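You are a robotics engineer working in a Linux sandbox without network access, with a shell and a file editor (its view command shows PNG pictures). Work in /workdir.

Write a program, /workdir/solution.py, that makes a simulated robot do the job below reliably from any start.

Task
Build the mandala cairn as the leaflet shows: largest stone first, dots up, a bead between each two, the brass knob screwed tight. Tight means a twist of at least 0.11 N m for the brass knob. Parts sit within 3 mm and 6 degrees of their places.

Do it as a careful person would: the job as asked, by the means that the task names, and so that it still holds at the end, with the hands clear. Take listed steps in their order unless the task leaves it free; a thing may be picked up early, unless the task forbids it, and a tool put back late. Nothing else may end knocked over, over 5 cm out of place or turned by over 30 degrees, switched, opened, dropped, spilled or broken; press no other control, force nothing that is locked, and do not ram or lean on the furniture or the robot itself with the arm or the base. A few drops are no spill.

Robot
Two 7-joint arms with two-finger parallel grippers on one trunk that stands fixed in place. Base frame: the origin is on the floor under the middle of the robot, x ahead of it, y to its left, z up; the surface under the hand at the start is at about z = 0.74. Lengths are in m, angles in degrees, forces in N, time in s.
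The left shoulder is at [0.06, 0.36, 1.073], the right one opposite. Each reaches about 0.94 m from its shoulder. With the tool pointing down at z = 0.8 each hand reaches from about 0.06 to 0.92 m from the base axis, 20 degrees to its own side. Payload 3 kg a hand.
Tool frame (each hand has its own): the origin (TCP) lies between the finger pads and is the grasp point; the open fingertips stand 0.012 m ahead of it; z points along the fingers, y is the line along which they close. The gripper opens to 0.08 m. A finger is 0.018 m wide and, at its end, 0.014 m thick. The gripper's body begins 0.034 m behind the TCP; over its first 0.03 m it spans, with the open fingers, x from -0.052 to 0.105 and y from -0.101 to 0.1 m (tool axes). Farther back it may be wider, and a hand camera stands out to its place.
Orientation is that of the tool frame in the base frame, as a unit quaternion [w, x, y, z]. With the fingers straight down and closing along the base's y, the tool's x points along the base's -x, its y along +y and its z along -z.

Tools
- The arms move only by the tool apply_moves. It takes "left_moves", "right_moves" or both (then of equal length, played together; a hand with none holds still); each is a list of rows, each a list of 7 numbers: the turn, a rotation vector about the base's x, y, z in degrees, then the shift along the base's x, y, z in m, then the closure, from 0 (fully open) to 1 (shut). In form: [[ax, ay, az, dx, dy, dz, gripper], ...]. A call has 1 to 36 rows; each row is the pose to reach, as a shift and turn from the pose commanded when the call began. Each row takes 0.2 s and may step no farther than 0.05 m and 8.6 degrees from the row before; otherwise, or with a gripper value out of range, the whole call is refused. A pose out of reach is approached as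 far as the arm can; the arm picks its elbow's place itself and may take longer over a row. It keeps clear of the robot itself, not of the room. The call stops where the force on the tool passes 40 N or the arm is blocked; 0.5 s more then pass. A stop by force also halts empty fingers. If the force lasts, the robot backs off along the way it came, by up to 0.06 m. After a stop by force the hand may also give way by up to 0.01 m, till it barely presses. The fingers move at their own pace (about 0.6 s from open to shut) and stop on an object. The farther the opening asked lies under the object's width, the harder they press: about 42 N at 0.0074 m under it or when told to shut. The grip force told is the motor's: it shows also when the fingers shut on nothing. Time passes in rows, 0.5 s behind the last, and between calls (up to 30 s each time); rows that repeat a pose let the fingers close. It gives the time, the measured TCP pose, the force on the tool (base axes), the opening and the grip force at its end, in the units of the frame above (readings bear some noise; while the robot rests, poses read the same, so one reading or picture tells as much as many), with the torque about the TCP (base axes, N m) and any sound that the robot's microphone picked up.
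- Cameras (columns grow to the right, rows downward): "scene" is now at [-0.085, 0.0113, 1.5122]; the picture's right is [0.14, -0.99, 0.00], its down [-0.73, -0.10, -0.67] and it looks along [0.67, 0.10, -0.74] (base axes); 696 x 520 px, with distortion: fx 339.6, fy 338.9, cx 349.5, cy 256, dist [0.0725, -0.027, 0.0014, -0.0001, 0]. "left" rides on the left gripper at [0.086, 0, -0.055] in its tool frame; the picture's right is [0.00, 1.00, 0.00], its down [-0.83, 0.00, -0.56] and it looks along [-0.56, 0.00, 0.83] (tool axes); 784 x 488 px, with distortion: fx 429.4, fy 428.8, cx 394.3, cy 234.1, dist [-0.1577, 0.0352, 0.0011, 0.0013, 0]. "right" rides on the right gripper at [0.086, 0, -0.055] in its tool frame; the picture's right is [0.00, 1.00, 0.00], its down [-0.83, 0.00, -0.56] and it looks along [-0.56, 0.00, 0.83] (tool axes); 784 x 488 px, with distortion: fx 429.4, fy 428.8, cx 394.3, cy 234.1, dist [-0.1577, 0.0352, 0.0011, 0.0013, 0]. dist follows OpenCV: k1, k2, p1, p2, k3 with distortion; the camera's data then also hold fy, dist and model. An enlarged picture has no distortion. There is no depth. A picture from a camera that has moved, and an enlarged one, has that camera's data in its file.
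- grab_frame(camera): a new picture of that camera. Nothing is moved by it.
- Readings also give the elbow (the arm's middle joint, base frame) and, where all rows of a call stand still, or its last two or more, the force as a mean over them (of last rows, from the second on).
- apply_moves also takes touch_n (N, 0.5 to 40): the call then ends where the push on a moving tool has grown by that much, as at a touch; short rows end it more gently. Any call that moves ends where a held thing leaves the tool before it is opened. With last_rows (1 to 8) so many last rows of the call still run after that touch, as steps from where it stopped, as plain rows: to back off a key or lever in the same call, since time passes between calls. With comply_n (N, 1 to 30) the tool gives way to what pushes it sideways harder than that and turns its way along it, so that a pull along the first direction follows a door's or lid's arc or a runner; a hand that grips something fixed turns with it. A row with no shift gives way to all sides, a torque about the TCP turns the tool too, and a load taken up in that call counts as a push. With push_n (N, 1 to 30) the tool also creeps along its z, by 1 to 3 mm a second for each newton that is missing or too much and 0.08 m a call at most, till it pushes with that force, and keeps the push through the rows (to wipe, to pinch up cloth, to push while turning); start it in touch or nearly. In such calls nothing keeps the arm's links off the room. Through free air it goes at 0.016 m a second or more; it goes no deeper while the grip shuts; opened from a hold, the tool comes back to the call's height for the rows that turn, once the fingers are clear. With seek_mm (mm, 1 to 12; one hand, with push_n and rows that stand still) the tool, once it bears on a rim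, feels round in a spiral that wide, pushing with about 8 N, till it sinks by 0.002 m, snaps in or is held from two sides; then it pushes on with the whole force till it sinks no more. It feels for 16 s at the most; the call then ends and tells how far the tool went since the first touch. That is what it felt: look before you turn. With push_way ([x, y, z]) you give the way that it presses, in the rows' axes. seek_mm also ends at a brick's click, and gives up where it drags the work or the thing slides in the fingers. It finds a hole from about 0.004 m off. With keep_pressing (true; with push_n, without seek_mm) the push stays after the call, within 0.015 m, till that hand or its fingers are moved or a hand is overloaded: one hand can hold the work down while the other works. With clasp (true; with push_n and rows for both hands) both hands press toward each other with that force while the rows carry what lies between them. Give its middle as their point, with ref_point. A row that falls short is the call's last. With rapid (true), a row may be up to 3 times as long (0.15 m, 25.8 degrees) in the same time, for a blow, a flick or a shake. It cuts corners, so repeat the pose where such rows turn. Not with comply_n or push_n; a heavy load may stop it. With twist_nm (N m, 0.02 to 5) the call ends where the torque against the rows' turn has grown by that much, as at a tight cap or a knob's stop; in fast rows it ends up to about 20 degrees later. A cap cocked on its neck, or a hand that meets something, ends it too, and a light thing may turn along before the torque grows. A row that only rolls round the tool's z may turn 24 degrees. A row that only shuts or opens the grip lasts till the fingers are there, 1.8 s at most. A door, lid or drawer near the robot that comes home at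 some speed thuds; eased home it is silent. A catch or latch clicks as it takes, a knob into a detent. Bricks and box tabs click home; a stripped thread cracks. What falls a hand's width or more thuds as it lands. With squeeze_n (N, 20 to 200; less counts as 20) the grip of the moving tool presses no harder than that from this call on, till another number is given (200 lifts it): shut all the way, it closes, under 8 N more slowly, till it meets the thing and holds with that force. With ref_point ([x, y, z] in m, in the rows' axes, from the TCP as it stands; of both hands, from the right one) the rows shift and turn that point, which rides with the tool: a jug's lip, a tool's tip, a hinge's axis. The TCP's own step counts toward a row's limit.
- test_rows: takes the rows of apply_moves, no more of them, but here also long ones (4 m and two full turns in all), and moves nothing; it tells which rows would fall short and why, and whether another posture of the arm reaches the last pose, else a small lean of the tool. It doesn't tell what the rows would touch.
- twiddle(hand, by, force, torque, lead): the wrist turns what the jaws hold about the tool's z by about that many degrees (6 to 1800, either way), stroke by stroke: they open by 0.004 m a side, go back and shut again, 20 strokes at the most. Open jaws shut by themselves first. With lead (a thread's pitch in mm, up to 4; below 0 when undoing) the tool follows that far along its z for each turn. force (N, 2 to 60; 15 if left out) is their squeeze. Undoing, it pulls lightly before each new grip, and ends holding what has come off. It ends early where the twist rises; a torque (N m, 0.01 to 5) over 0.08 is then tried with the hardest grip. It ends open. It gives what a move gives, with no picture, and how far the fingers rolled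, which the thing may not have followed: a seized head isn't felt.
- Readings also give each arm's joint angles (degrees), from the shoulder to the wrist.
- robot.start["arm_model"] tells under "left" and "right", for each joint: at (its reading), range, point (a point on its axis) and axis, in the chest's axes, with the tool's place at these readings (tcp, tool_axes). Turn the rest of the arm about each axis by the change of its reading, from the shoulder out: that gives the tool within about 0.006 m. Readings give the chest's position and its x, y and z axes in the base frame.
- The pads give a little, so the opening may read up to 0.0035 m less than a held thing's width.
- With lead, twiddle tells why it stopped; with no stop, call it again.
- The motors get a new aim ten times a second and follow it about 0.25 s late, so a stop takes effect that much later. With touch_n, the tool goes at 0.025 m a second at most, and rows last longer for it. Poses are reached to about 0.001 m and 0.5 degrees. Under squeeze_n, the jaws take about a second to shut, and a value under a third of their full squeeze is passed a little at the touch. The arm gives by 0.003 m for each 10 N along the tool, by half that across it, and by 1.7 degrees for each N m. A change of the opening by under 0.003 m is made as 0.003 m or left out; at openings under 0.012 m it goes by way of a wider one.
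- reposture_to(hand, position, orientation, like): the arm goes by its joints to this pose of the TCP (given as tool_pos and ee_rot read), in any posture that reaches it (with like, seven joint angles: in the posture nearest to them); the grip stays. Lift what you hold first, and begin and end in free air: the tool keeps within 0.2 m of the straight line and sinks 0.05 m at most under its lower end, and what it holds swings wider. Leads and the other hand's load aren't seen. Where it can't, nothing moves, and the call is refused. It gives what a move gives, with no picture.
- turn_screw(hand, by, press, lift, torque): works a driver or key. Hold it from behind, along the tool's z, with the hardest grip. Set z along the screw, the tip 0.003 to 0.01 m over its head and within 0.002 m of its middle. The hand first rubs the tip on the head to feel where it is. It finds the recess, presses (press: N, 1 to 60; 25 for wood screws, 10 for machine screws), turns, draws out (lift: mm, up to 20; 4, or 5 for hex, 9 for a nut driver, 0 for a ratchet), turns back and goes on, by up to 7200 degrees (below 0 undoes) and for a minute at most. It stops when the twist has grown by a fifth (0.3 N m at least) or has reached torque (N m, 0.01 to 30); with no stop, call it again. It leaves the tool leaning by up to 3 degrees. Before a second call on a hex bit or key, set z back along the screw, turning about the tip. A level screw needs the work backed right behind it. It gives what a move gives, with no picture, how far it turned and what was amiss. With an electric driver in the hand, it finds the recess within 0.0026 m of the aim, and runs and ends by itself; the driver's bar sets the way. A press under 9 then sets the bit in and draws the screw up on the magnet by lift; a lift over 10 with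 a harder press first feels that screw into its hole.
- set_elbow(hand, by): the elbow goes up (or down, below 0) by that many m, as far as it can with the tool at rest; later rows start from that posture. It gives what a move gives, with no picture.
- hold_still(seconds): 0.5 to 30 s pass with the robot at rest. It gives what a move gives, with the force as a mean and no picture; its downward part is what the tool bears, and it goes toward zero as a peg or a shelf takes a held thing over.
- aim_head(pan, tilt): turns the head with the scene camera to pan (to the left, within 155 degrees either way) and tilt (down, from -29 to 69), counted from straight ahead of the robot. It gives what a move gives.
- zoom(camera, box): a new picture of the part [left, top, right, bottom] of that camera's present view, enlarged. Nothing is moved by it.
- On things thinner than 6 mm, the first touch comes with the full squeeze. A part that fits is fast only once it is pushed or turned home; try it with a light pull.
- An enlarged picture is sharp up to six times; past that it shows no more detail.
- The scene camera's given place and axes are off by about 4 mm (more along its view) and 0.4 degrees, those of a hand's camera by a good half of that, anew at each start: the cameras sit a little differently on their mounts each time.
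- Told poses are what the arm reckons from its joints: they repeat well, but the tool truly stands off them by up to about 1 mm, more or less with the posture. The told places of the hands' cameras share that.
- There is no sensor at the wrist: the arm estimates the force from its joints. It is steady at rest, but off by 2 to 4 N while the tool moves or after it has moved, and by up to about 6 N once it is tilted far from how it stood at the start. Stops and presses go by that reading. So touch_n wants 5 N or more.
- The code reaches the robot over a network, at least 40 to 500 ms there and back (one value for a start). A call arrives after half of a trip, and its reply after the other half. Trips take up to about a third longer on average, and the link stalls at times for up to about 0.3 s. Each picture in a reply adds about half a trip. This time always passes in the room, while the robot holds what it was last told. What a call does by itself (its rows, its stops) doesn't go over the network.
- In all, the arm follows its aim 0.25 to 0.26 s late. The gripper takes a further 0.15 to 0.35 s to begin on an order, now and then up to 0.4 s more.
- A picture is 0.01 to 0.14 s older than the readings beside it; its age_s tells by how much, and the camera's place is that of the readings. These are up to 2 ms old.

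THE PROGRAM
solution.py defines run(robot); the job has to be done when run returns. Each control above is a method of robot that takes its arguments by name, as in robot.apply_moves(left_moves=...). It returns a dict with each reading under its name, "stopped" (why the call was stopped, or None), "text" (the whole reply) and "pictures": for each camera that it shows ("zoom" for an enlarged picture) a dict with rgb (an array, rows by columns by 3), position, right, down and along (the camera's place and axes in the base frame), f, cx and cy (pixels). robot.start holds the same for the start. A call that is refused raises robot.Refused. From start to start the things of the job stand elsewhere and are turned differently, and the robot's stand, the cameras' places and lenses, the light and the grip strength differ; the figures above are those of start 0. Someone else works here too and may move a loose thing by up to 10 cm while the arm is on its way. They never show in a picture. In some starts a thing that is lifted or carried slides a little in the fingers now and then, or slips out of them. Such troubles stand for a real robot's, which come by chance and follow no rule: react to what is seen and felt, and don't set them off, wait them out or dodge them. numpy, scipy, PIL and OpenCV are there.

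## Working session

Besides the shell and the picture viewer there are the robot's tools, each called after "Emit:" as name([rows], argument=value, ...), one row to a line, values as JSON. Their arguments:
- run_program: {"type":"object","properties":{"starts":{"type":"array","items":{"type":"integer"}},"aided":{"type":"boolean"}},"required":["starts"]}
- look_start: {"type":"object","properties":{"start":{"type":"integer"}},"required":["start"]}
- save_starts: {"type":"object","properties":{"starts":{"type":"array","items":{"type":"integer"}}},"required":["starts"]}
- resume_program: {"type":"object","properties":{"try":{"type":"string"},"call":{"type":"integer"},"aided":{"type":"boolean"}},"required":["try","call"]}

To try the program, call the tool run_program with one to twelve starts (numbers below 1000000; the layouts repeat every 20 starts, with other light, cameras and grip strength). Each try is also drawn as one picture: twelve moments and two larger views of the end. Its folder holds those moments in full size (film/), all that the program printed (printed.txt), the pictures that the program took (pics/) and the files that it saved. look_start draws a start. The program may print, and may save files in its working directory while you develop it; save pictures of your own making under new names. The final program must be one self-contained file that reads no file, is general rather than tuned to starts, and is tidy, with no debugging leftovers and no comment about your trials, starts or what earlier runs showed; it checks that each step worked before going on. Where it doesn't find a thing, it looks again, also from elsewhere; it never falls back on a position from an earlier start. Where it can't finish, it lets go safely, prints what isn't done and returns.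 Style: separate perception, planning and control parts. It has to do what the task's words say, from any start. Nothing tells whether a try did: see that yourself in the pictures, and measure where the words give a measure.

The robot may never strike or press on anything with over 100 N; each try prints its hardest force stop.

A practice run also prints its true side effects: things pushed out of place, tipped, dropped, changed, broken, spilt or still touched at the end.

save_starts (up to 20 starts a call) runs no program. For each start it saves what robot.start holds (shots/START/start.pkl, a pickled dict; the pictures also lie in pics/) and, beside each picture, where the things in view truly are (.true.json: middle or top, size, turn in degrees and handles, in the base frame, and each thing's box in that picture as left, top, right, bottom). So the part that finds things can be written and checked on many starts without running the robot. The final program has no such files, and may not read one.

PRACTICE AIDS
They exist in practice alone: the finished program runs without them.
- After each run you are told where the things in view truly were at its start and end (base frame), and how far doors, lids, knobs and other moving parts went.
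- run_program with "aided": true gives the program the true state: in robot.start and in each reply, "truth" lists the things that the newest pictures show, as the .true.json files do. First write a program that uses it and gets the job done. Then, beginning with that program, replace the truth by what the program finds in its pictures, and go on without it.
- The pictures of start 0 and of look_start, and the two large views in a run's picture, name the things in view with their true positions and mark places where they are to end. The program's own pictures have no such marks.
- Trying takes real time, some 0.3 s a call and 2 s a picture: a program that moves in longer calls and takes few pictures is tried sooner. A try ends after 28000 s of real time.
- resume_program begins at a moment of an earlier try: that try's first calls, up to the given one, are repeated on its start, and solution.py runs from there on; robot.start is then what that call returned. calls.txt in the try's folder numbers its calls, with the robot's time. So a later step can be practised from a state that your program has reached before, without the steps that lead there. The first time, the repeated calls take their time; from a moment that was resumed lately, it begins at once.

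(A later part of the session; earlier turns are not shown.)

View /workdir/runs/013_start22/film.png

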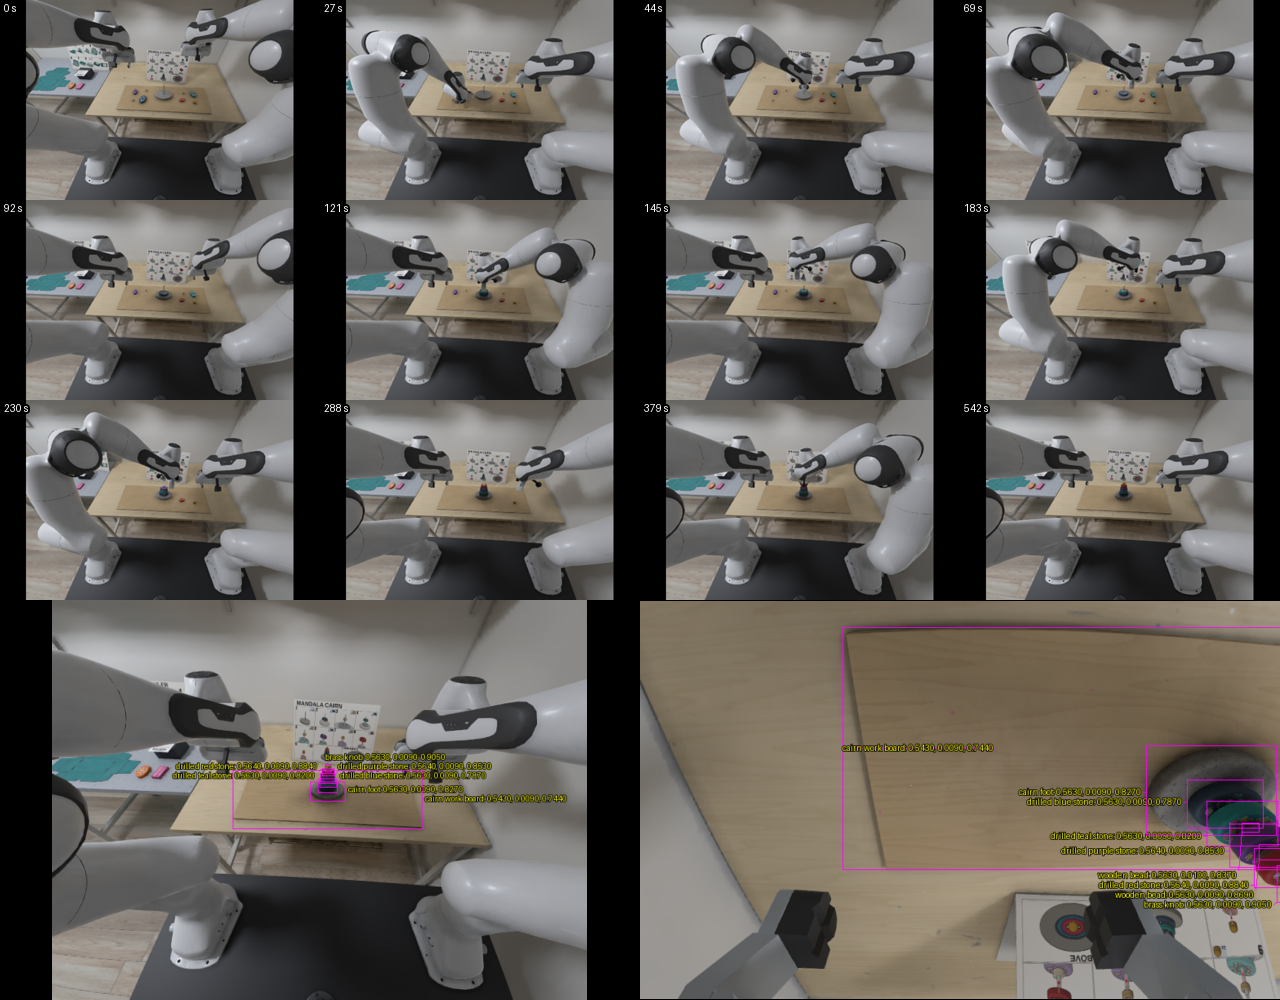

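```bash
cd /workdir; cat build.sh; wc -l src/*.py; cat src/p0_head.py src/p1_fit.py src/p2_hand.py
```

```text
#!/bin/bash
cd /workdir
if [ "$1" = final ]; then cat src/p*.py | grep -v '# DEBUG$' > solution.py; else cat src/p*.py > solution.py; fi
python3 -c "import ast;ast.parse(open('solution.py').read())" && wc -l solution.py
  116 src/p0_head.py
  176 src/p1_fit.py
   51 src/p2_hand.py
  146 src/p3_find.py
  183 src/p4_plan.py
  143 src/p5_arm.py
  363 src/p6_build.py
 1178 total
"""Build the mandala cairn: four stones and three beads on the rod, then the brass knob.

Perception fits the known shapes of the parts to the edges in the hand cameras' pictures.
Planning chooses grips and viewpoints. Control moves the arms and checks each step.
Lengths are in metres and angles in degrees unless a name says otherwise.
"""
from dataclasses import dataclass, field

import cv2
import numpy as np
from scipy.spatial.transform import Rotation

MM = 0.001
UP = np.array([0.0, 0.0, 1.0])


# ======================================================================================
# Geometry and the shapes of the kit
# ======================================================================================

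def turn(axis, degrees):
    return Rotation.from_rotvec(np.asarray(axis, float) * degrees, degrees=True).as_matrix()


def wrap(degrees, period=360.0):
    return (degrees + period / 2) % period - period / 2


def heading(vector):
    return float(np.degrees(np.arctan2(vector[1], vector[0])))


def level(degrees):
    """The horizontal unit vector with this heading."""
    return turn(UP, degrees)[:, 0]


@dataclass
class Pose:
    p: np.ndarray
    R: np.ndarray = field(default_factory=lambda: np.eye(3))

    def apply(self, points):
        return np.asarray(points) @ self.R.T + self.p

    def __matmul__(self, other):
        return Pose(self.apply(other.p), self.R @ other.R)

    def inverse(self):
        return Pose(-self.R.T @ self.p, self.R.T)

    def shifted(self, shift):
        return Pose(self.p + shift, self.R)

    @property
    def yaw(self):
        return heading(self.R[:, 0])

    @property
    def tilt(self):
        return float(np.degrees(np.arccos(np.clip(self.R[2, 2], -1, 1))))


def ring(a, b, z, count=48):
    t = np.linspace(0, 2 * np.pi, count, endpoint=False)
    return np.column_stack([a * np.cos(t), b * np.sin(t), np.full(count, z)])


@dataclass(eq=False)
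class Shape:
    """A convex body round its own z axis, with its middle at the origin."""
    name: str
    colour: str
    length: float
    width: float
    height: float
    hull: np.ndarray
    rims: tuple = ()            # (radius, z) of the circles that show on its top

    @property
    def is_round(self):
        return self.length == self.width


def pebble(name, colour, length, width, height, edge, rims=()):
    """An elliptic slab with rounded edges; sizes in millimetres."""
    rings = []
    for t in np.radians([0, 22, 45, 68, 90]):
        inset, z = edge * (1 - np.cos(t)), height / 2 - edge * (1 - np.sin(t))
        rings += [ring(length / 2 - inset, width / 2 - inset, side * z, 72) for side in (-1, 1)]
    return Shape(name, colour, length * MM, width * MM, height * MM, np.vstack(rings) * MM,
                 tuple((r * MM, z * MM) for r, z in rims))


def lathed(name, colour, profile, rims=()):
    """A turned part from its (radius, z) profile; sizes in millimetres."""
    hull = np.vstack([ring(r, r, z) for r, z in profile]) * MM
    size = 2 * max(r for r, _ in profile) * MM
    return Shape(name, colour, size, size, float(np.ptp(hull[:, 2])), hull,
                 tuple((r * MM, z * MM) for r, z in rims))


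def stone(colour, length, width, height):
    return pebble(f"{colour} stone", colour, length, width, height, 3.6, [(4.5, height / 2 - 1.3)])


BLUE, TEAL = stone("blue", 88, 56, 20), stone("teal", 76, 49, 19)
PURPLE, RED = stone("purple", 64, 42, 18), stone("red", 52, 35, 17)
BEAD = lathed("bead", "wood", [(9, -7), (11, -5), (11, 5), (9, 7)], [(9, 7), (5.5, 7), (4.5, 6)])
KNOB = lathed("brass knob", "brass", [(11.5, -13), (12.4, -12)]
              + [(12.4 * np.cos(t), 1 + 12 * np.sin(t)) for t in np.radians(range(0, 91, 10))])
FOOT = pebble("foot", "grey", 160, 110, 28, 5.0)
ROD_END = lathed("rod", "steel", [(4, -8), (4, 6.1), (3, 8)], [(3, 8)])
ROD_LENGTH = 0.129              # from the foot's top to the rod's tip
THREAD_PITCH = 1.25             # mm
CAIRN = (BLUE, BEAD, TEAL, BEAD, PURPLE, BEAD, RED, KNOB)       # from the bottom up


# ======================================================================================
# Perception: pictures, and fitting a shape to their edges
# ======================================================================================

class View:
    """One picture with its camera. The camera's frame is right, down, along."""

    def __init__(self, picture, correction=None):
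        axes = np.column_stack([picture[k] for k in ("right", "down", "along")])
        self.told = Pose(np.array(picture["position"], float), Rotation.from_matrix(axes).as_matrix())
        self.camera = self.told @ correction if correction else self.told
        self.rgb = picture["rgb"]
        self.size = np.array(self.rgb.shape[1::-1])
        self.f = np.array([picture["f"], picture.get("fy", picture["f"])])
        self.centre = np.array([picture["cx"], picture["cy"]])
        self.dist = np.array(picture.get("dist", np.zeros(5)), float)
        self.hidden = np.zeros(self.rgb.shape[:2], np.uint8)
        self._tones, self._slopes = {}, {}

    def project(self, points):
        local = (np.asarray(points) - self.camera.p) @ self.camera.R
        x, y = np.moveaxis(local[..., :2] / np.maximum(local[..., 2:], 0.01), -1, 0)
        k1, k2, p1, p2, k3 = self.dist
        r2 = np.minimum(x * x + y * y, 2.5)
        radial = 1 + r2 * (k1 + r2 * (k2 + r2 * k3))
        bent = np.stack([x * radial + 2 * p1 * x * y + p2 * (r2 + 2 * x * x),
                         y * radial + 2 * p2 * x * y + p1 * (r2 + 2 * y * y)], -1)
        return bent * self.f + self.centre

    def on_plane(self, pixels, z):
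        """Where the rays through these pixels meet the level plane at height z."""
        flat = (np.reshape(pixels, (-1, 1, 2)) - self.centre) / self.f
        flat = cv2.undistortPoints(flat.astype(float), np.eye(3), self.dist).reshape(-1, 2)
        rays = np.column_stack([flat, np.ones(len(flat))]) @ self.camera.R.T
        return self.camera.p + rays * ((z - self.camera.p[2]) / np.minimum(rays[:, 2:], -0.05))

    def scale(self, point):
        """Pixels for a metre at this point."""
        return self.f[0] / max(float((point - self.camera.p) @ self.camera.R[:, 2]), 0.01)

    def hide(self, points):
        """Mark what lies behind the convex body with these corners as not seen."""
        outline = cv2.convexHull(np.clip(self.project(points), -4000, 4000).astype(np.int32))
        cv2.fillConvexPoly(self.hidden, outline, 1)

    def shows(self, pixels, margin=3):
        inside = np.all((pixels >= margin) & (pixels < self.size - 1 - margin), axis=-1)
        at = np.clip(pixels, 0, self.size - 1).astype(int)
        return inside & (self.hidden[at[..., 1], at[..., 0]] == 0)

    def tones(self, blur):
        """Log brightness and the log ratios red/green and blue/green, which shade leaves alone."""
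        if blur not in self._tones:
            logs = np.log(cv2.GaussianBlur(self.rgb.astype(np.float32), (0, 0), blur) + 8)
            r, g, b = cv2.split(logs)
            self._tones[blur] = cv2.merge([(r + g + b) / 3, r - g, b - g])
        return self._tones[blur]

    def steepness(self, pixels, normals, blur):
        """How large a step in tone the picture makes across these places."""
        if blur not in self._slopes:
            smooth = cv2.GaussianBlur(self.rgb.astype(np.float32), (0, 0), blur)
            gain = blur * 2.5 / 8 / (cv2.GaussianBlur(smooth, (0, 0), 2 * blur + 1) + 12)
            self._slopes[blur] = [cv2.Sobel(smooth, -1, *order) * gain for order in ((1, 0), (0, 1))]
        grid = np.ascontiguousarray(pixels, np.float32)
        along_x, along_y = (cv2.remap(s, grid, None, cv2.INTER_LINEAR) for s in self._slopes[blur])
        step = along_x * normals[:, None, None, 0] + along_y * normals[:, None, None, 1]
        grey = step.mean(-1, keepdims=True)
        return np.sqrt(grey[..., 0] ** 2 + 3 * np.sum((step - grey) ** 2, -1))


def unit_normals(tangents):
    normals = np.column_stack([tangents[:, 1], -tangents[:, 0]])
    return normals / np.maximum(np.linalg.norm(normals, axis=1, keepdims=True), 1e-9)


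def edges_of(shape, pose, view, count=90):
    """Points of the shape that make edges in the view, and the edges' normals there."""
    pixels = view.project(pose.apply(shape.hull))
    order = cv2.convexHull(pixels.astype(np.float32), returnPoints=False).ravel()
    order = np.append(order, order[0])
    run = np.append(0, np.cumsum(np.linalg.norm(np.diff(pixels[order], axis=0), axis=1)))
    marks = np.linspace(0, run[-1], count, endpoint=False)
    curves = [np.column_stack([np.interp(marks, run, column) for column in shape.hull[order].T])]
    eye = pose.inverse().apply(view.camera.p)
    if eye[2] > 0.25 * np.linalg.norm(eye):
        curves += [ring(r, r, z, count // 3) for r, z in shape.rims]
    normals = []
    for curve in curves:
        pixels = view.project(pose.apply(curve))
        normals.append(unit_normals(np.roll(pixels, -1, 0) - np.roll(pixels, 1, 0)))
    points, normals = np.vstack(curves), np.vstack(normals)
    seen = view.shows(view.project(pose.apply(points)))
    return points[seen], normals[seen]


def blur_for(pixels):
    """The smoothing that suits a search in steps of so many pixels."""
    return float(min((1.0, 1.5, 2.5, 4.0, 6.0), key=lambda blur: abs(blur - pixels)))


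def edge_score(shape, pose, views, shifts, step, edges=edges_of):
    """For each shift of the pose: how well the shape's edges lie on edges of the pictures (0 to 1)."""
    total, count = np.zeros(len(shifts)), 0
    for view in views:
        points, normals = edges(shape, pose, view)
        if len(points):
            pixels = view.project(pose.apply(points)[:, None] + shifts)
            steep = view.steepness(pixels, normals, blur_for(0.6 * step * view.scale(pose.p)))
            total += np.sum(steep / (steep + 0.12), axis=0)
            count += len(points)
    return total / max(count, 1)


def search(shape, pose, views, reach, step, axes=np.eye(3), edges=edges_of):
    """The best pose on a grid of shifts, out to reach along each of the axes, and its score."""
    ticks = [np.arange(-round(r / step), round(r / step) + 1) * step for r in reach]
    shifts = np.stack(np.meshgrid(*ticks), -1).reshape(-1, 3) @ axes.T
    scores = edge_score(shape, pose, views, shifts, step, edges)
    return pose.shifted(shifts[np.argmax(scores)]), float(scores.max())


def nearest_edges(view, pixels, normals, reach):
    """Signed distance in pixels from each point to a clear edge near it, and that edge's clearness."""
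    offsets = np.linspace(-reach, reach, 25)
    steep = view.steepness(pixels[:, None] + normals[:, None] * offsets[:, None], normals,
                           blur_for(reach / 6))
    middle, before, after = steep[:, 1:-1], steep[:, :-2], steep[:, 2:]
    clear = middle / (middle + 0.06) * (middle >= before) * (middle > after)
    best = np.argmax(clear * np.exp(-(offsets[1:-1] / reach) ** 2), axis=1)
    at = np.arange(len(best)), best
    bend = np.minimum(before[at] + after[at] - 2 * middle[at], -1e-6)
    between = np.clip(0.5 * (before[at] - after[at]) / bend, -0.5, 0.5)
    return offsets[1:-1][best] + between * (offsets[1] - offsets[0]), clear[at]


def nudged(pose, change):
    return Pose(pose.p + change[:3], Rotation.from_rotvec(change[3:]).as_matrix() @ pose.R)


def fit(shape, pose, views, doubt, reach=2 * MM, edges=edges_of):
    """Pull the pose onto the pictures' edges.

    doubt gives how far the first pose may be off: three shifts and three turns about the base's
    axes. Returns the pose and the share of the shape's edges that the pictures bear out.
    """
    doubt = np.maximum(np.append(doubt[:3], np.radians(doubt[3:])), 1e-7)
    moved, support = np.zeros(6), 0.0
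    for share in (1.0, 1.0, 0.7, 0.5, 0.35, 0.25, 0.2, 0.2):
        slopes, gaps, clearness, widths = [], [], [], []
        for view in views:
            points, normals = edges(shape, pose, view)
            if len(points) < 8:
                continue
            pixels = view.project(pose.apply(points))
            width = max(reach * share * view.scale(pose.p), 3.0)
            gap, clear = nearest_edges(view, pixels, normals, width)
            tried = [view.project(nudged(pose, 1e-5 * e).apply(points)) - pixels for e in np.eye(6)]
            slopes.append(np.einsum("knd,nd->nk", np.array(tried) / 1e-5, normals))
            gaps.append(gap)
            clearness.append(clear)
            widths.append(np.full(len(gap), width))
        if not slopes:
            return pose, 0.0
        slope, gap, clear, width = (np.concatenate(v) for v in (slopes, gaps, clearness, widths))
        change = np.zeros(6)
        for _ in range(4):
            miss = (gap - slope @ change) / (0.25 * width)
            weight = clear ** 2 / (1 + miss ** 2) / (0.5 * width) ** 2
            normal = slope.T @ (slope * weight[:, None]) + np.diag(doubt ** -2)
            change = np.linalg.solve(normal, slope.T @ (weight * gap) - moved / doubt ** 2)
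        pose, moved = nudged(pose, change), moved + change
        support = float(np.mean((np.abs(miss) < 1.5) & (clear > 0.3)))
    return pose, support


# ======================================================================================
# Perception: the hand as its own camera sees it
# ======================================================================================

CAMERA_IN_TOOL = Pose(np.array([0.0858, 0.0, -0.0547]),
                      Rotation.from_euler("yxz", [34.25, 0, -90], degrees=True).as_matrix().T)

# Straight edges of a finger: two ends each, as x, depth behind the pad's face and z (mm).
FINGER_EDGES = np.array([[(9, 2, 8.7), (9, 12, 8.7)], [(-9, 1, -5.9), (-9, 7, -5.9)],
                         [(-8.5, 0, -5.9), (-4, 0, -5.9)], [(9, 14, -5), (9, 14, 6)],
                         [(9, 9, -5), (9, 9, 7)]]) * MM


def tool_of(view):
    """The tool's pose when its camera took the view; steadier than the arm's own reading."""
    return view.told @ CAMERA_IN_TOOL.inverse()


def both_fingers(points, gap):
    outward = np.asarray(points) + [0, gap / 2, 0]
    return [outward, outward * [1, -1, 1]]


def finger_edges(gap, pose, view):
    """Like edges_of, for the two fingers at this opening."""
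    ends = np.vstack(both_fingers(FINGER_EDGES, gap))
    points = ends[:, :1] + np.linspace(0, 1, 8)[:, None] * (ends[:, 1:] - ends[:, :1])
    pixels = view.project(pose.apply(ends))
    return points.reshape(-1, 3), np.repeat(unit_normals(pixels[:, 1] - pixels[:, 0]), 8, axis=0)


def hide_fingers(view, tool, gap):
    pad = [(x, y, z) for x in (-10, 10) for y in (-0.7, 15) for z in (-7, 11)]
    shank = [(x, y, z) for x in (-11, 11) for y, z in ((7, -5), (16, -5), (10, -36), (30, -36))]
    for body in (pad, shank):
        for finger in both_fingers(np.array(body) * MM, gap):
            view.hide(tool.apply(finger))


def camera_correction(pictures, gap):
    """How the camera truly sits on its mount, from where its pictures show the open fingers."""
    views = [View(picture) for picture in pictures]
    for view in views:
        view.camera = CAMERA_IN_TOOL
    edges = lambda _, pose, view: finger_edges(gap, pose, view)
    pose, _ = search(None, Pose(np.zeros(3)), views, np.array([6, 6, 9]) * MM, 0.8 * MM,
                     CAMERA_IN_TOOL.R, edges)
    pose, support = fit(None, pose, views, [0.003] * 3 + [0] * 3, 1.2 * MM, edges)
    return Pose(-pose.p @ CAMERA_IN_TOOL.R), support
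```

```bash
cd /workdir; cat src/p3_find.py
```

```text
# ======================================================================================
# Perception: finding things on the work board
# ======================================================================================

# Log ratios red/green and blue/green of each colour, less those of the wood it lies on.
HUES = {"red": (1.28, 0.3), "purple": (0.49, 1.23), "blue": (-0.38, 0.49), "teal": (-1.57, 0.26),
        "brass": (0.28, -1.7), "grey": (-0.1, 0.22)}


def oval(half_length, half_width, yaw, radius):
    """A square mask of the given radius, in cells, with an ellipse in its middle."""
    cells = np.stack(np.mgrid[-radius:radius + 1, -radius:radius + 1], -1) @ turn(UP, yaw)[:2, :2]
    return (np.hypot(cells[..., 0] / half_length, cells[..., 1] / half_width) <= 1).astype(np.float32)


class TopView:
    """A view spread out on a level plane, with its tones counted from those of the wood."""

    def __init__(self, view, middle, half, step):
        self.step = step
        ticks = [np.arange(-h, h, step) for h in half]
        self.points = middle + np.stack(np.meshgrid(*ticks, [0.0], indexing="ij"), -1)[:, :, 0]
        pixels = view.project(self.points)
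        self.seen = view.shows(pixels)
        blur = blur_for(0.5 * step * view.scale(middle))
        self.tones = cv2.remap(view.tones(blur), pixels.astype(np.float32), None, cv2.INTER_LINEAR)
        if self.seen.any():
            self.tones -= np.median(self.tones[self.seen], axis=0)

    def cells(self, length):
        return max(int(round(length / self.step)), 1)

    def likeness(self, colour):
        """For each cell, from 0 to 1: how much it looks like that colour."""
        red, blue = HUES[colour]
        full = np.hypot(red, blue)
        along, across = (self.tones[..., 1:] @ way / full for way in ((red, blue), (-blue, red)))
        like = np.clip(along / (0.25 * full) - 0.8, 0, 1) * (np.abs(across) < 0.05 + 0.5 * along)
        return (like * (along < 3 * full) * self.seen).astype(np.float32)

    def peaks(self, score, count, apart, least):
        """The cells where the score is highest, so far apart."""
        score, found = score.copy(), []
        while len(found) < count and score.max() > least:
            found.append(np.unravel_index(np.argmax(score), score.shape))
            cv2.circle(score, (int(found[-1][1]), int(found[-1][0])), self.cells(apart), 0, -1)
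        return found

    def blobs(self, shape, count):
        """Likely poses of the shape: patches of its size whose border has its colour."""
        like = self.likeness(shape.colour)
        a, b, rim = shape.length / 2 / self.step, shape.width / 2 / self.step, 0.008 / self.step
        radius = int(a + 3 * rim)
        yaws, scores = range(0, 1 if shape.is_round else 180, 15), []
        for yaw in yaws:
            inside = oval(a, b, yaw, radius) - oval(0.65 * a, 0.65 * b, yaw, radius)
            around = oval(a + 2.5 * rim, b + 2.5 * rim, yaw, radius) - oval(a + rim, b + rim, yaw, radius)
            scores.append(cv2.filter2D(like, -1, inside / inside.sum() - around / around.sum(),
                                       borderType=cv2.BORDER_CONSTANT))
        scores = np.array(scores)
        return [Pose(self.points[at], turn(UP, yaws[np.argmax(scores[:, at[0], at[1]])]))
                for at in self.peaks(scores.max(0), count, shape.length, 0.4)]

    def holes(self, shape, count):
        """Likely places of a bead: a dark spot in a ring of bare wood."""
        light = cv2.GaussianBlur(self.tones[..., 0], (0, 0), 1.2 * MM / self.step)
        painted = np.max([self.likeness(colour) for colour in HUES], axis=0) > 0.8
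        painted = cv2.blur(painted.astype(np.float32), (self.cells(0.03),) * 2) > 0.3
        wall = np.where(painted | ~self.seen, -9, light)
        round_it = [np.roll(wall, tuple(at), (0, 1))
                    for at in np.round(ring(7 * MM, 7 * MM, 0, 12)[:, :2] / self.step).astype(int)]
        depth = np.sort(round_it, axis=0)[1] - light
        return [Pose(self.points[at]) for at in self.peaks(depth * self.seen, count, shape.width, 0.5)]

    def paper(self):
        """Cells that show white paper, and how far inside its outline each lies."""
        paper = (self.likeness("grey") > 0.5).astype(np.uint8)
        for work, length in ((cv2.MORPH_OPEN, 0.008), (cv2.MORPH_CLOSE, 0.03)):
            paper = cv2.morphologyEx(paper, work, np.ones((self.cells(length),) * 2, np.uint8))
        inside = cv2.distanceTransform(paper | ~self.seen, cv2.DIST_L2, 3) * self.step
        return self.points[paper > 0], inside[paper > 0]


def settle(shape, pose, views, reach, turns=(0,)):
    """Fit a shape that rests on a level surface, from a pose that may be off by reach."""
    step = max(reach / 6, 1 * MM)
    turns = (0,) if shape.is_round and pose.tilt < 45 else turns
    tried = [search(shape, Pose(pose.p, turn(UP, by) @ pose.R), views, [reach, reach, 0], step)
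             for by in turns]
    pose = max(tried, key=lambda found: found[1])[0]
    return fit(shape, pose, views, [0.004, 0.004, 0.0007, 0, 0, 8], max(1.5 * step, 2.5 * MM))


def find_foot(view, board_z):
    """The foot's pose, if the view shows it anywhere within the arms' reach."""
    top = TopView(view, np.array([0.6, 0.0, board_z + FOOT.height / 2]), (0.35, 0.5), 4 * MM)
    found = [settle(FOOT, pose, [view], 0.012, (-8, 0, 8)) for pose in top.blobs(FOOT, 2)]
    return next((pose for pose, support in found if support > 0.8), None)


def find_parts(view, shape, middle, half):
    """The poses of all parts of this shape that lie round middle, a point on the board."""
    if shape is BEAD:
        top = TopView(view, middle + UP * shape.height * 0.8, half, 1.5 * MM)
        return [settle(shape, pose.shifted(-UP * shape.height * 0.3), [view], 0.002)[0]
                for pose in top.holes(shape, 3)]
    top = TopView(view, middle + UP * shape.height / 2, half, 2 * MM)
    found = [settle(shape, pose, [view], 0.008, (-8, 0, 8)) for pose in top.blobs(shape, 2)]
    return [pose for pose, support in found if support > 0.65][:1]


def find_leaflet(view, middle, half):
    """Points on the leaflet's face, which leans back from its lower edge."""
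    points, inside = TopView(view, middle, half, 4 * MM).paper()
    return points + np.outer(np.minimum(2.5 * inside, 0.3), UP)


def find_tip(views, tip):
    """The top of the rod, from close pictures of the place where it is expected."""
    pose, _ = search(ROD_END, Pose(tip - UP * ROD_END.height / 2), views, [0.012, 0.012, 0.008], 1.3 * MM)
    pose, support = fit(ROD_END, pose, views, [0.003] * 3 + [0] * 3)
    return pose.p + UP * ROD_END.height / 2, support


def find_held(view, tool, shape, expected):
    """A part between the fingers, which may have slid and turned from where it is expected."""
    doubt = [0.003] * 3 + [4, 4, 0 if shape.is_round else 4]
    tried = []
    for twist in (0,) if shape.is_round else (0, -8, 8):
        for pitch in (0, -14, 14):
            pose = Pose(expected.p, turn(UP, twist) @ turn(tool.R[:, 1], pitch) @ expected.R)
            pose, score = search(shape, pose, [view], [0.009, 0.001, 0.009], 1 * MM, tool.R)
            tried.append((score - 0.002 * abs(pitch), pose))
    stayed = fit(shape, expected, [view], doubt)
    slid = fit(shape, max(tried, key=lambda found: found[0])[1], [view], doubt)
    return slid if slid[1] > stayed[1] + 0.03 else stayed


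def find_seated(view, shape, seat):
    """A part on the rod at about this seat; it is free to stand higher and to be turned."""
    tried = [search(shape, Pose(seat.p, turn(UP, twist) @ seat.R), [view], [0.001, 0.001, 0.003], 1 * MM)
             for twist in ((0,) if shape.is_round else (0, -6, 6, -12, 12))]
    pose = max(tried, key=lambda found: found[1])[0]
    return fit(shape, pose, [view], [0.001, 0.001, 0.002, 0, 0, 0 if shape.is_round else 6])
```

```bash
cd /workdir; cat src/p4_plan.py src/p5_arm.py
```

```text
# ======================================================================================
# Planning: what stands where, grips, viewpoints and paths
# ======================================================================================

LEFT, RIGHT = 1, -1
BOARD_GUESS = 0.749             # the work board's top, until the foot and the rod are measured
FULL_OPENING = 0.08
FINGERTIP = 0.012               # ahead of the TCP
PALM = 0.034                    # behind the TCP
GRIP_HEIGHT = 0.016             # of the TCP over the underside of a part
LOOK_HEIGHT = 0.045             # over the grip, for the last look at a part

# Tightening the knob drags the upper stones clockwise, so they are laid ahead by as much.
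HEAD_START = {"teal": 0.7, "purple": 1.7, "red": 3.0}


@dataclass(eq=False)
class Part:
    shape: Shape
    pose: Pose

    def outline(self):
        """Its widest ring, at the height of its top."""
        return self.pose.apply(ring(self.shape.length / 2, self.shape.width / 2, self.shape.height / 2))


@dataclass
class Site:
    """What is known of the work place. Each arm keeps its own side up to date."""
    foot: Pose
    threaded: int = 0
    loose: dict = field(default_factory=lambda: {LEFT: [], RIGHT: []})
    leaflet: dict = field(default_factory=lambda: {LEFT: np.zeros((0, 3)), RIGHT: np.zeros((0, 3))})

    @property
    def base(self):
        """The point on the board under the rod."""
        return self.foot.p - UP * FOOT.height / 2

    @property
    def tip(self):
        return self.base + UP * (FOOT.height + ROD_LENGTH)

    @property
    def travel_z(self):
        """The height at which a hand carries a part clear of everything on the board."""
        return self.tip[2] + 0.05

    def seat(self, index):
        """The place of the part with this number in the finished cairn."""
        shape = CAIRN[index]
        height = FOOT.height + sum(below.height for below in CAIRN[:index]) + shape.height / 2
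        return Part(shape, Pose(self.base + UP * height, self.foot.R))

    def stack(self):
        return [self.seat(index) for index in range(self.threaded)]

    def rod(self):
        return self.tip + np.vstack([ring(5 * MM, 5 * MM, z, 12) for z in (0, -ROD_LENGTH)])

    def wanted(self):
        """The shapes of which a part still lies loose."""
        return list({shape.name: shape for shape in CAIRN[self.threaded:]}.values())

    def obstacles(self, taken):
        """Points that a hand has to keep clear of while it takes this part."""
        others = [part for parts in self.loose.values() for part in parts
                  if np.linalg.norm(part.pose.p - taken.pose.p) > 0.012]
        others += [Part(FOOT, self.foot), *self.stack()]
        return np.vstack([part.outline() for part in others] + [self.rod(), *self.leaflet.values()])


def facing(yaw):
    """The tool's axes with the fingers down. At yaw 0 the camera is on the robot's side."""
    return turn(UP, yaw) @ np.diag([-1.0, 1.0, -1.0])


def wrist_yaw(axes, side):
    """The yaw of these tool axes, counted within the range that this arm's wrist covers."""
    return wrap(heading(-axes[:, 0]) + 70 * side) - 70 * side


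def at_height(pose, z):
    return pose.shifted(UP * (z - pose.p[2]))


def turned_about(pose, point, degrees):
    spin = turn(UP, degrees)
    return Pose(point + spin @ (pose.p - point), spin @ pose.R)


def angle_between(one, other):
    return float(np.degrees(Rotation.from_matrix(one.R @ other.R.T).magnitude()))


def path(start, goal, side, stride):
    """Poses on the straight way, both ends included, with the wrist turning the way that it can."""
    yaws = [wrist_yaw(pose.R, side) for pose in (start, goal)]
    leans = [Rotation.from_matrix(facing(yaw).T @ pose.R) for yaw, pose in zip(yaws, (start, goal))]
    lean = (leans[0].inv() * leans[1]).as_rotvec()
    turning = abs(yaws[1] - yaws[0]) + np.degrees(np.linalg.norm(lean))
    steps = int(np.ceil(max(np.linalg.norm(goal.p - start.p) / stride, turning / 8.4, 1)))
    return [Pose(start.p + t * (goal.p - start.p), facing(yaws[0] + t * (yaws[1] - yaws[0]))
                 @ (leans[0] * Rotation.from_rotvec(t * lean)).as_matrix())
            for t in np.linspace(0, 1, steps + 1)]


def post(site, side):
    """Where a hand waits, clear of the other one, with its half of the board in view."""
    return Pose(site.base + [-0.13, 0.3 * side, 0.27], facing(0))


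def lookouts(site, side):
    """Further places to look from, for a part that is hidden or has strayed."""
    return [Pose(site.base + [x, y * side, 0.3], facing(yaw * side))
            for x, y, yaw in ((-0.02, 0.22, -50), (-0.22, 0.1, 0), (-0.03, 0.42, 0))]


def work_axes(site, side):
    """The tool's axes over the rod: the camera on the arm's own side, along the foot."""
    return facing(-90 * side + wrap(site.foot.yaw + 90 * side, 180))


def rod_viewpoints(site, side):
    """Two poses from which the camera sees the rod's tip past a part in the fingers."""
    axes = work_axes(site, side)
    return [Pose(site.tip + axes @ [-0.05, y, -0.05], axes) for y in (-0.045 * side, 0.045 * side)]


def stack_viewpoint(site, side):
    axes = work_axes(site, side)
    return Pose(site.tip + axes @ [0.035, 0, -0.05], axes)


def tool_for(site, side, shape, in_hand, underside_z):
    """The tool pose that holds the part level, in line with the rod and turned like the foot."""
    middle = np.append(site.tip[:2], underside_z + shape.height / 2)
    yaw = site.foot.yaw + HEAD_START.get(shape.colour, 0)
    choices = [Pose(middle, turn(UP, yaw + half_turn)) @ in_hand.inverse() for half_turn in (0, 180)]
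    return min(choices, key=lambda tool: abs(wrist_yaw(tool.R, side) + 90 * side))


def clearance(tool, opening, obstacles):
    """The least room beside the hand while it comes straight down to this pose."""
    x, y, z = tool.inverse().apply(obstacles).T
    # fingertips, shanks, body and camera: from x to x, half width along y, foremost z
    boxes = ((-0.009, 0.009, opening / 2 + 0.014, FINGERTIP), (-0.011, 0.011, opening / 2 + 0.028, -0.014),
             (-0.032, 0.032, 0.102, -PALM), (-0.055, 0.115, 0.045, -0.045))
    room = 1.0
    for back, front, half_width, foremost in boxes:
        beside = np.maximum(np.maximum(back - x, x - front), np.abs(y) - half_width)
        room = min(room, beside[z < foremost + 0.003].min(initial=1.0))
    return room


@dataclass
class Grip:
    tool: Pose
    opening: float
    width: float
    room: float


def plan_grip(part, side, obstacles, liked_yaw):
    """A grip from above: across a stone if there is room for it, else aslant."""
    shape = part.shape
    place = part.pose.p + UP * (GRIP_HEIGHT - shape.height / 2)
    choices = []
    for turned in range(0, 360, 15):
        slant = 0 if shape.is_round else wrap(turned, 180)
        axes = facing(turned + (liked_yaw if shape.is_round else part.pose.yaw))
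        yaw = wrist_yaw(axes, side)
        width = np.hypot(shape.length * np.sin(np.radians(slant)), shape.width * np.cos(np.radians(slant)))
        for spare in (0.024, 0.012):
            opening = min(width + spare, FULL_OPENING)
            if opening - width >= 0.007 and abs(yaw + 70 * side) <= 140:
                room = clearance(Pose(place, axes), opening, obstacles)
                cost = (400 * max(0.007 - room, 0) + 0.06 * abs(slant) + 40 * (0.024 - opening + width)
                        + abs(yaw - liked_yaw) / 200)
                choices.append((cost, Grip(Pose(place, axes), opening, width, room)))
    return min(choices, key=lambda choice: choice[0])[1]


# ======================================================================================
# Control: the arms
# ======================================================================================

class Trouble(Exception):
    """A step did not work. It can be tried again."""


class Slipped(Trouble):
    """The part has left the fingers."""


class Link:
    """The robot's controls and its latest readings."""

    def __init__(self, robot):
        self.robot, self.readings = robot, robot.start

    def call(self, control, **arguments):
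        reply = getattr(self.robot, control)(**arguments)
        if "left_tool_pos" in reply:
            self.readings = reply
        return reply

    def play(self, paths, **options):
        """Move arms along their paths together. Tells why they stopped short, if they did."""
        length = max(map(len, paths.values()))
        for first in range(0, length - 1, 20):
            rows = {f"{arm.name}_moves": [arm.row(poses[min(first, len(poses) - 1)],
                                                  poses[min(step, len(poses) - 1)])
                                          for step in range(first + 1, min(first + 21, length + 1))]
                    for arm, poses in paths.items()}
            stopped = self.call("apply_moves", **rows, **options)["stopped"]
            if stopped:
                return stopped
        return None


class Arm:
    """One arm with its gripper and camera."""

    def __init__(self, link, side):
        self.link, self.side = link, side
        self.name = "left" if side == LEFT else "right"
        self.lens = View(link.readings["pictures"][self.name])
        self.correction = None
        self.closure = 0.0
        self.load = None            # the part in the fingers, with its pose in the tool's frame

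    def reading(self, name):
        return self.link.readings[f"{self.name}_{name}"]

    @property
    def tool(self):
        w, x, y, z = self.reading("ee_rot")
        return Pose(np.array(self.reading("tool_pos")), Rotation.from_quat([x, y, z, w]).as_matrix())

    @property
    def gap(self):
        return self.reading("finger_gap")

    def row(self, start, pose):
        turning = Rotation.from_matrix(pose.R @ start.R.T).as_rotvec(degrees=True)
        return [float(value) for value in (*turning, *(pose.p - start.p), self.closure)]

    def check_load(self, stopped=None):
        if self.load and ("left the tool" in (stopped or "") or self.gap < 0.6 * self.load.shape.width):
            name, self.load = self.load.shape.name, None
            raise Slipped(f"the {name} slipped out of the fingers")

    def advance(self, goal, stride=0.04, start=None, **options):
        """Move toward the goal; a touch may end the move before it."""
        stopped = self.link.play({self: path(start or self.tool, goal, self.side, stride)}, **options)
        self.check_load(stopped)
        return stopped

    def is_at(self, goal):
        return np.linalg.norm(self.tool.p - goal.p) < 0.004 and angle_between(self.tool, goal) < 3

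    def move(self, goal, stride=0.04, start=None):
        """Go to the goal through free air."""
        stopped = self.advance(goal, stride, start)
        if not stopped and not self.is_at(goal):
            stopped = self.advance(goal, stride)
        if stopped or not self.is_at(goal):
            raise Trouble(f"the {self.name} hand did not get to {np.round(goal.p, 3)}: {stopped}")

    def rise(self, z):
        if self.tool.p[2] < z - 0.01:
            self.move(at_height(self.tool, z))

    def stay(self, rows, **options):
        self.check_load(self.link.play({self: [self.tool] * rows}, **options))

    def set_opening(self, opening):
        """The fingers go to this opening during the next move."""
        self.closure = float(np.clip(1 - opening / FULL_OPENING, 0, 1))

    def shut(self):
        self.closure = 1.0
        self.stay(5, squeeze_n=40)

    def let_go(self, spare=0.024):
        self.load = None
        self.set_opening(self.gap + spare)
        self.stay(4)

    def twist(self, degrees, torque):
        """Turn what stands between the fingers clockwise. Tells whether the torque was reached."""
        reply = self.link.call("twiddle", hand=self.name, by=degrees, force=25, torque=torque,
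                               lead=THREAD_PITCH)
        self.set_opening(self.gap)
        return "twist" in (reply["stopped"] or "")

    def picture(self, box=None):
        if box is None:
            return self.link.call("grab_frame", camera=self.name)["pictures"][self.name]
        return self.link.call("zoom", camera=self.name, box=box)["pictures"]["zoom"]

    def calibrate(self, pictures):
        correction, support = camera_correction(pictures, self.gap)
        if support > 0.5:
            self.correction = correction

    def view_of(self, picture):
        view = View(picture, self.correction)
        hide_fingers(view, tool_of(view), self.gap)
        return view

    def look(self):
        return self.view_of(self.picture())

    def look_closely(self, points, margin):
        """An enlarged view of these points and so much round them."""
        self.lens.camera = self.tool @ CAMERA_IN_TOOL
        pixels, size = self.lens.project(points), self.lens.size
        border = margin * self.lens.scale(points.mean(0))
        low, high = np.maximum(pixels.min(0) - border, 0), np.minimum(pixels.max(0) + border, size)
        half = size / 2 * np.clip(np.max((high - low) / size), 0.18, 1)
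        middle = np.clip((low + high) / 2, half, size - half)
        return self.view_of(self.picture([int(edge) for edge in (*(middle - half), *(middle + half))]))
```

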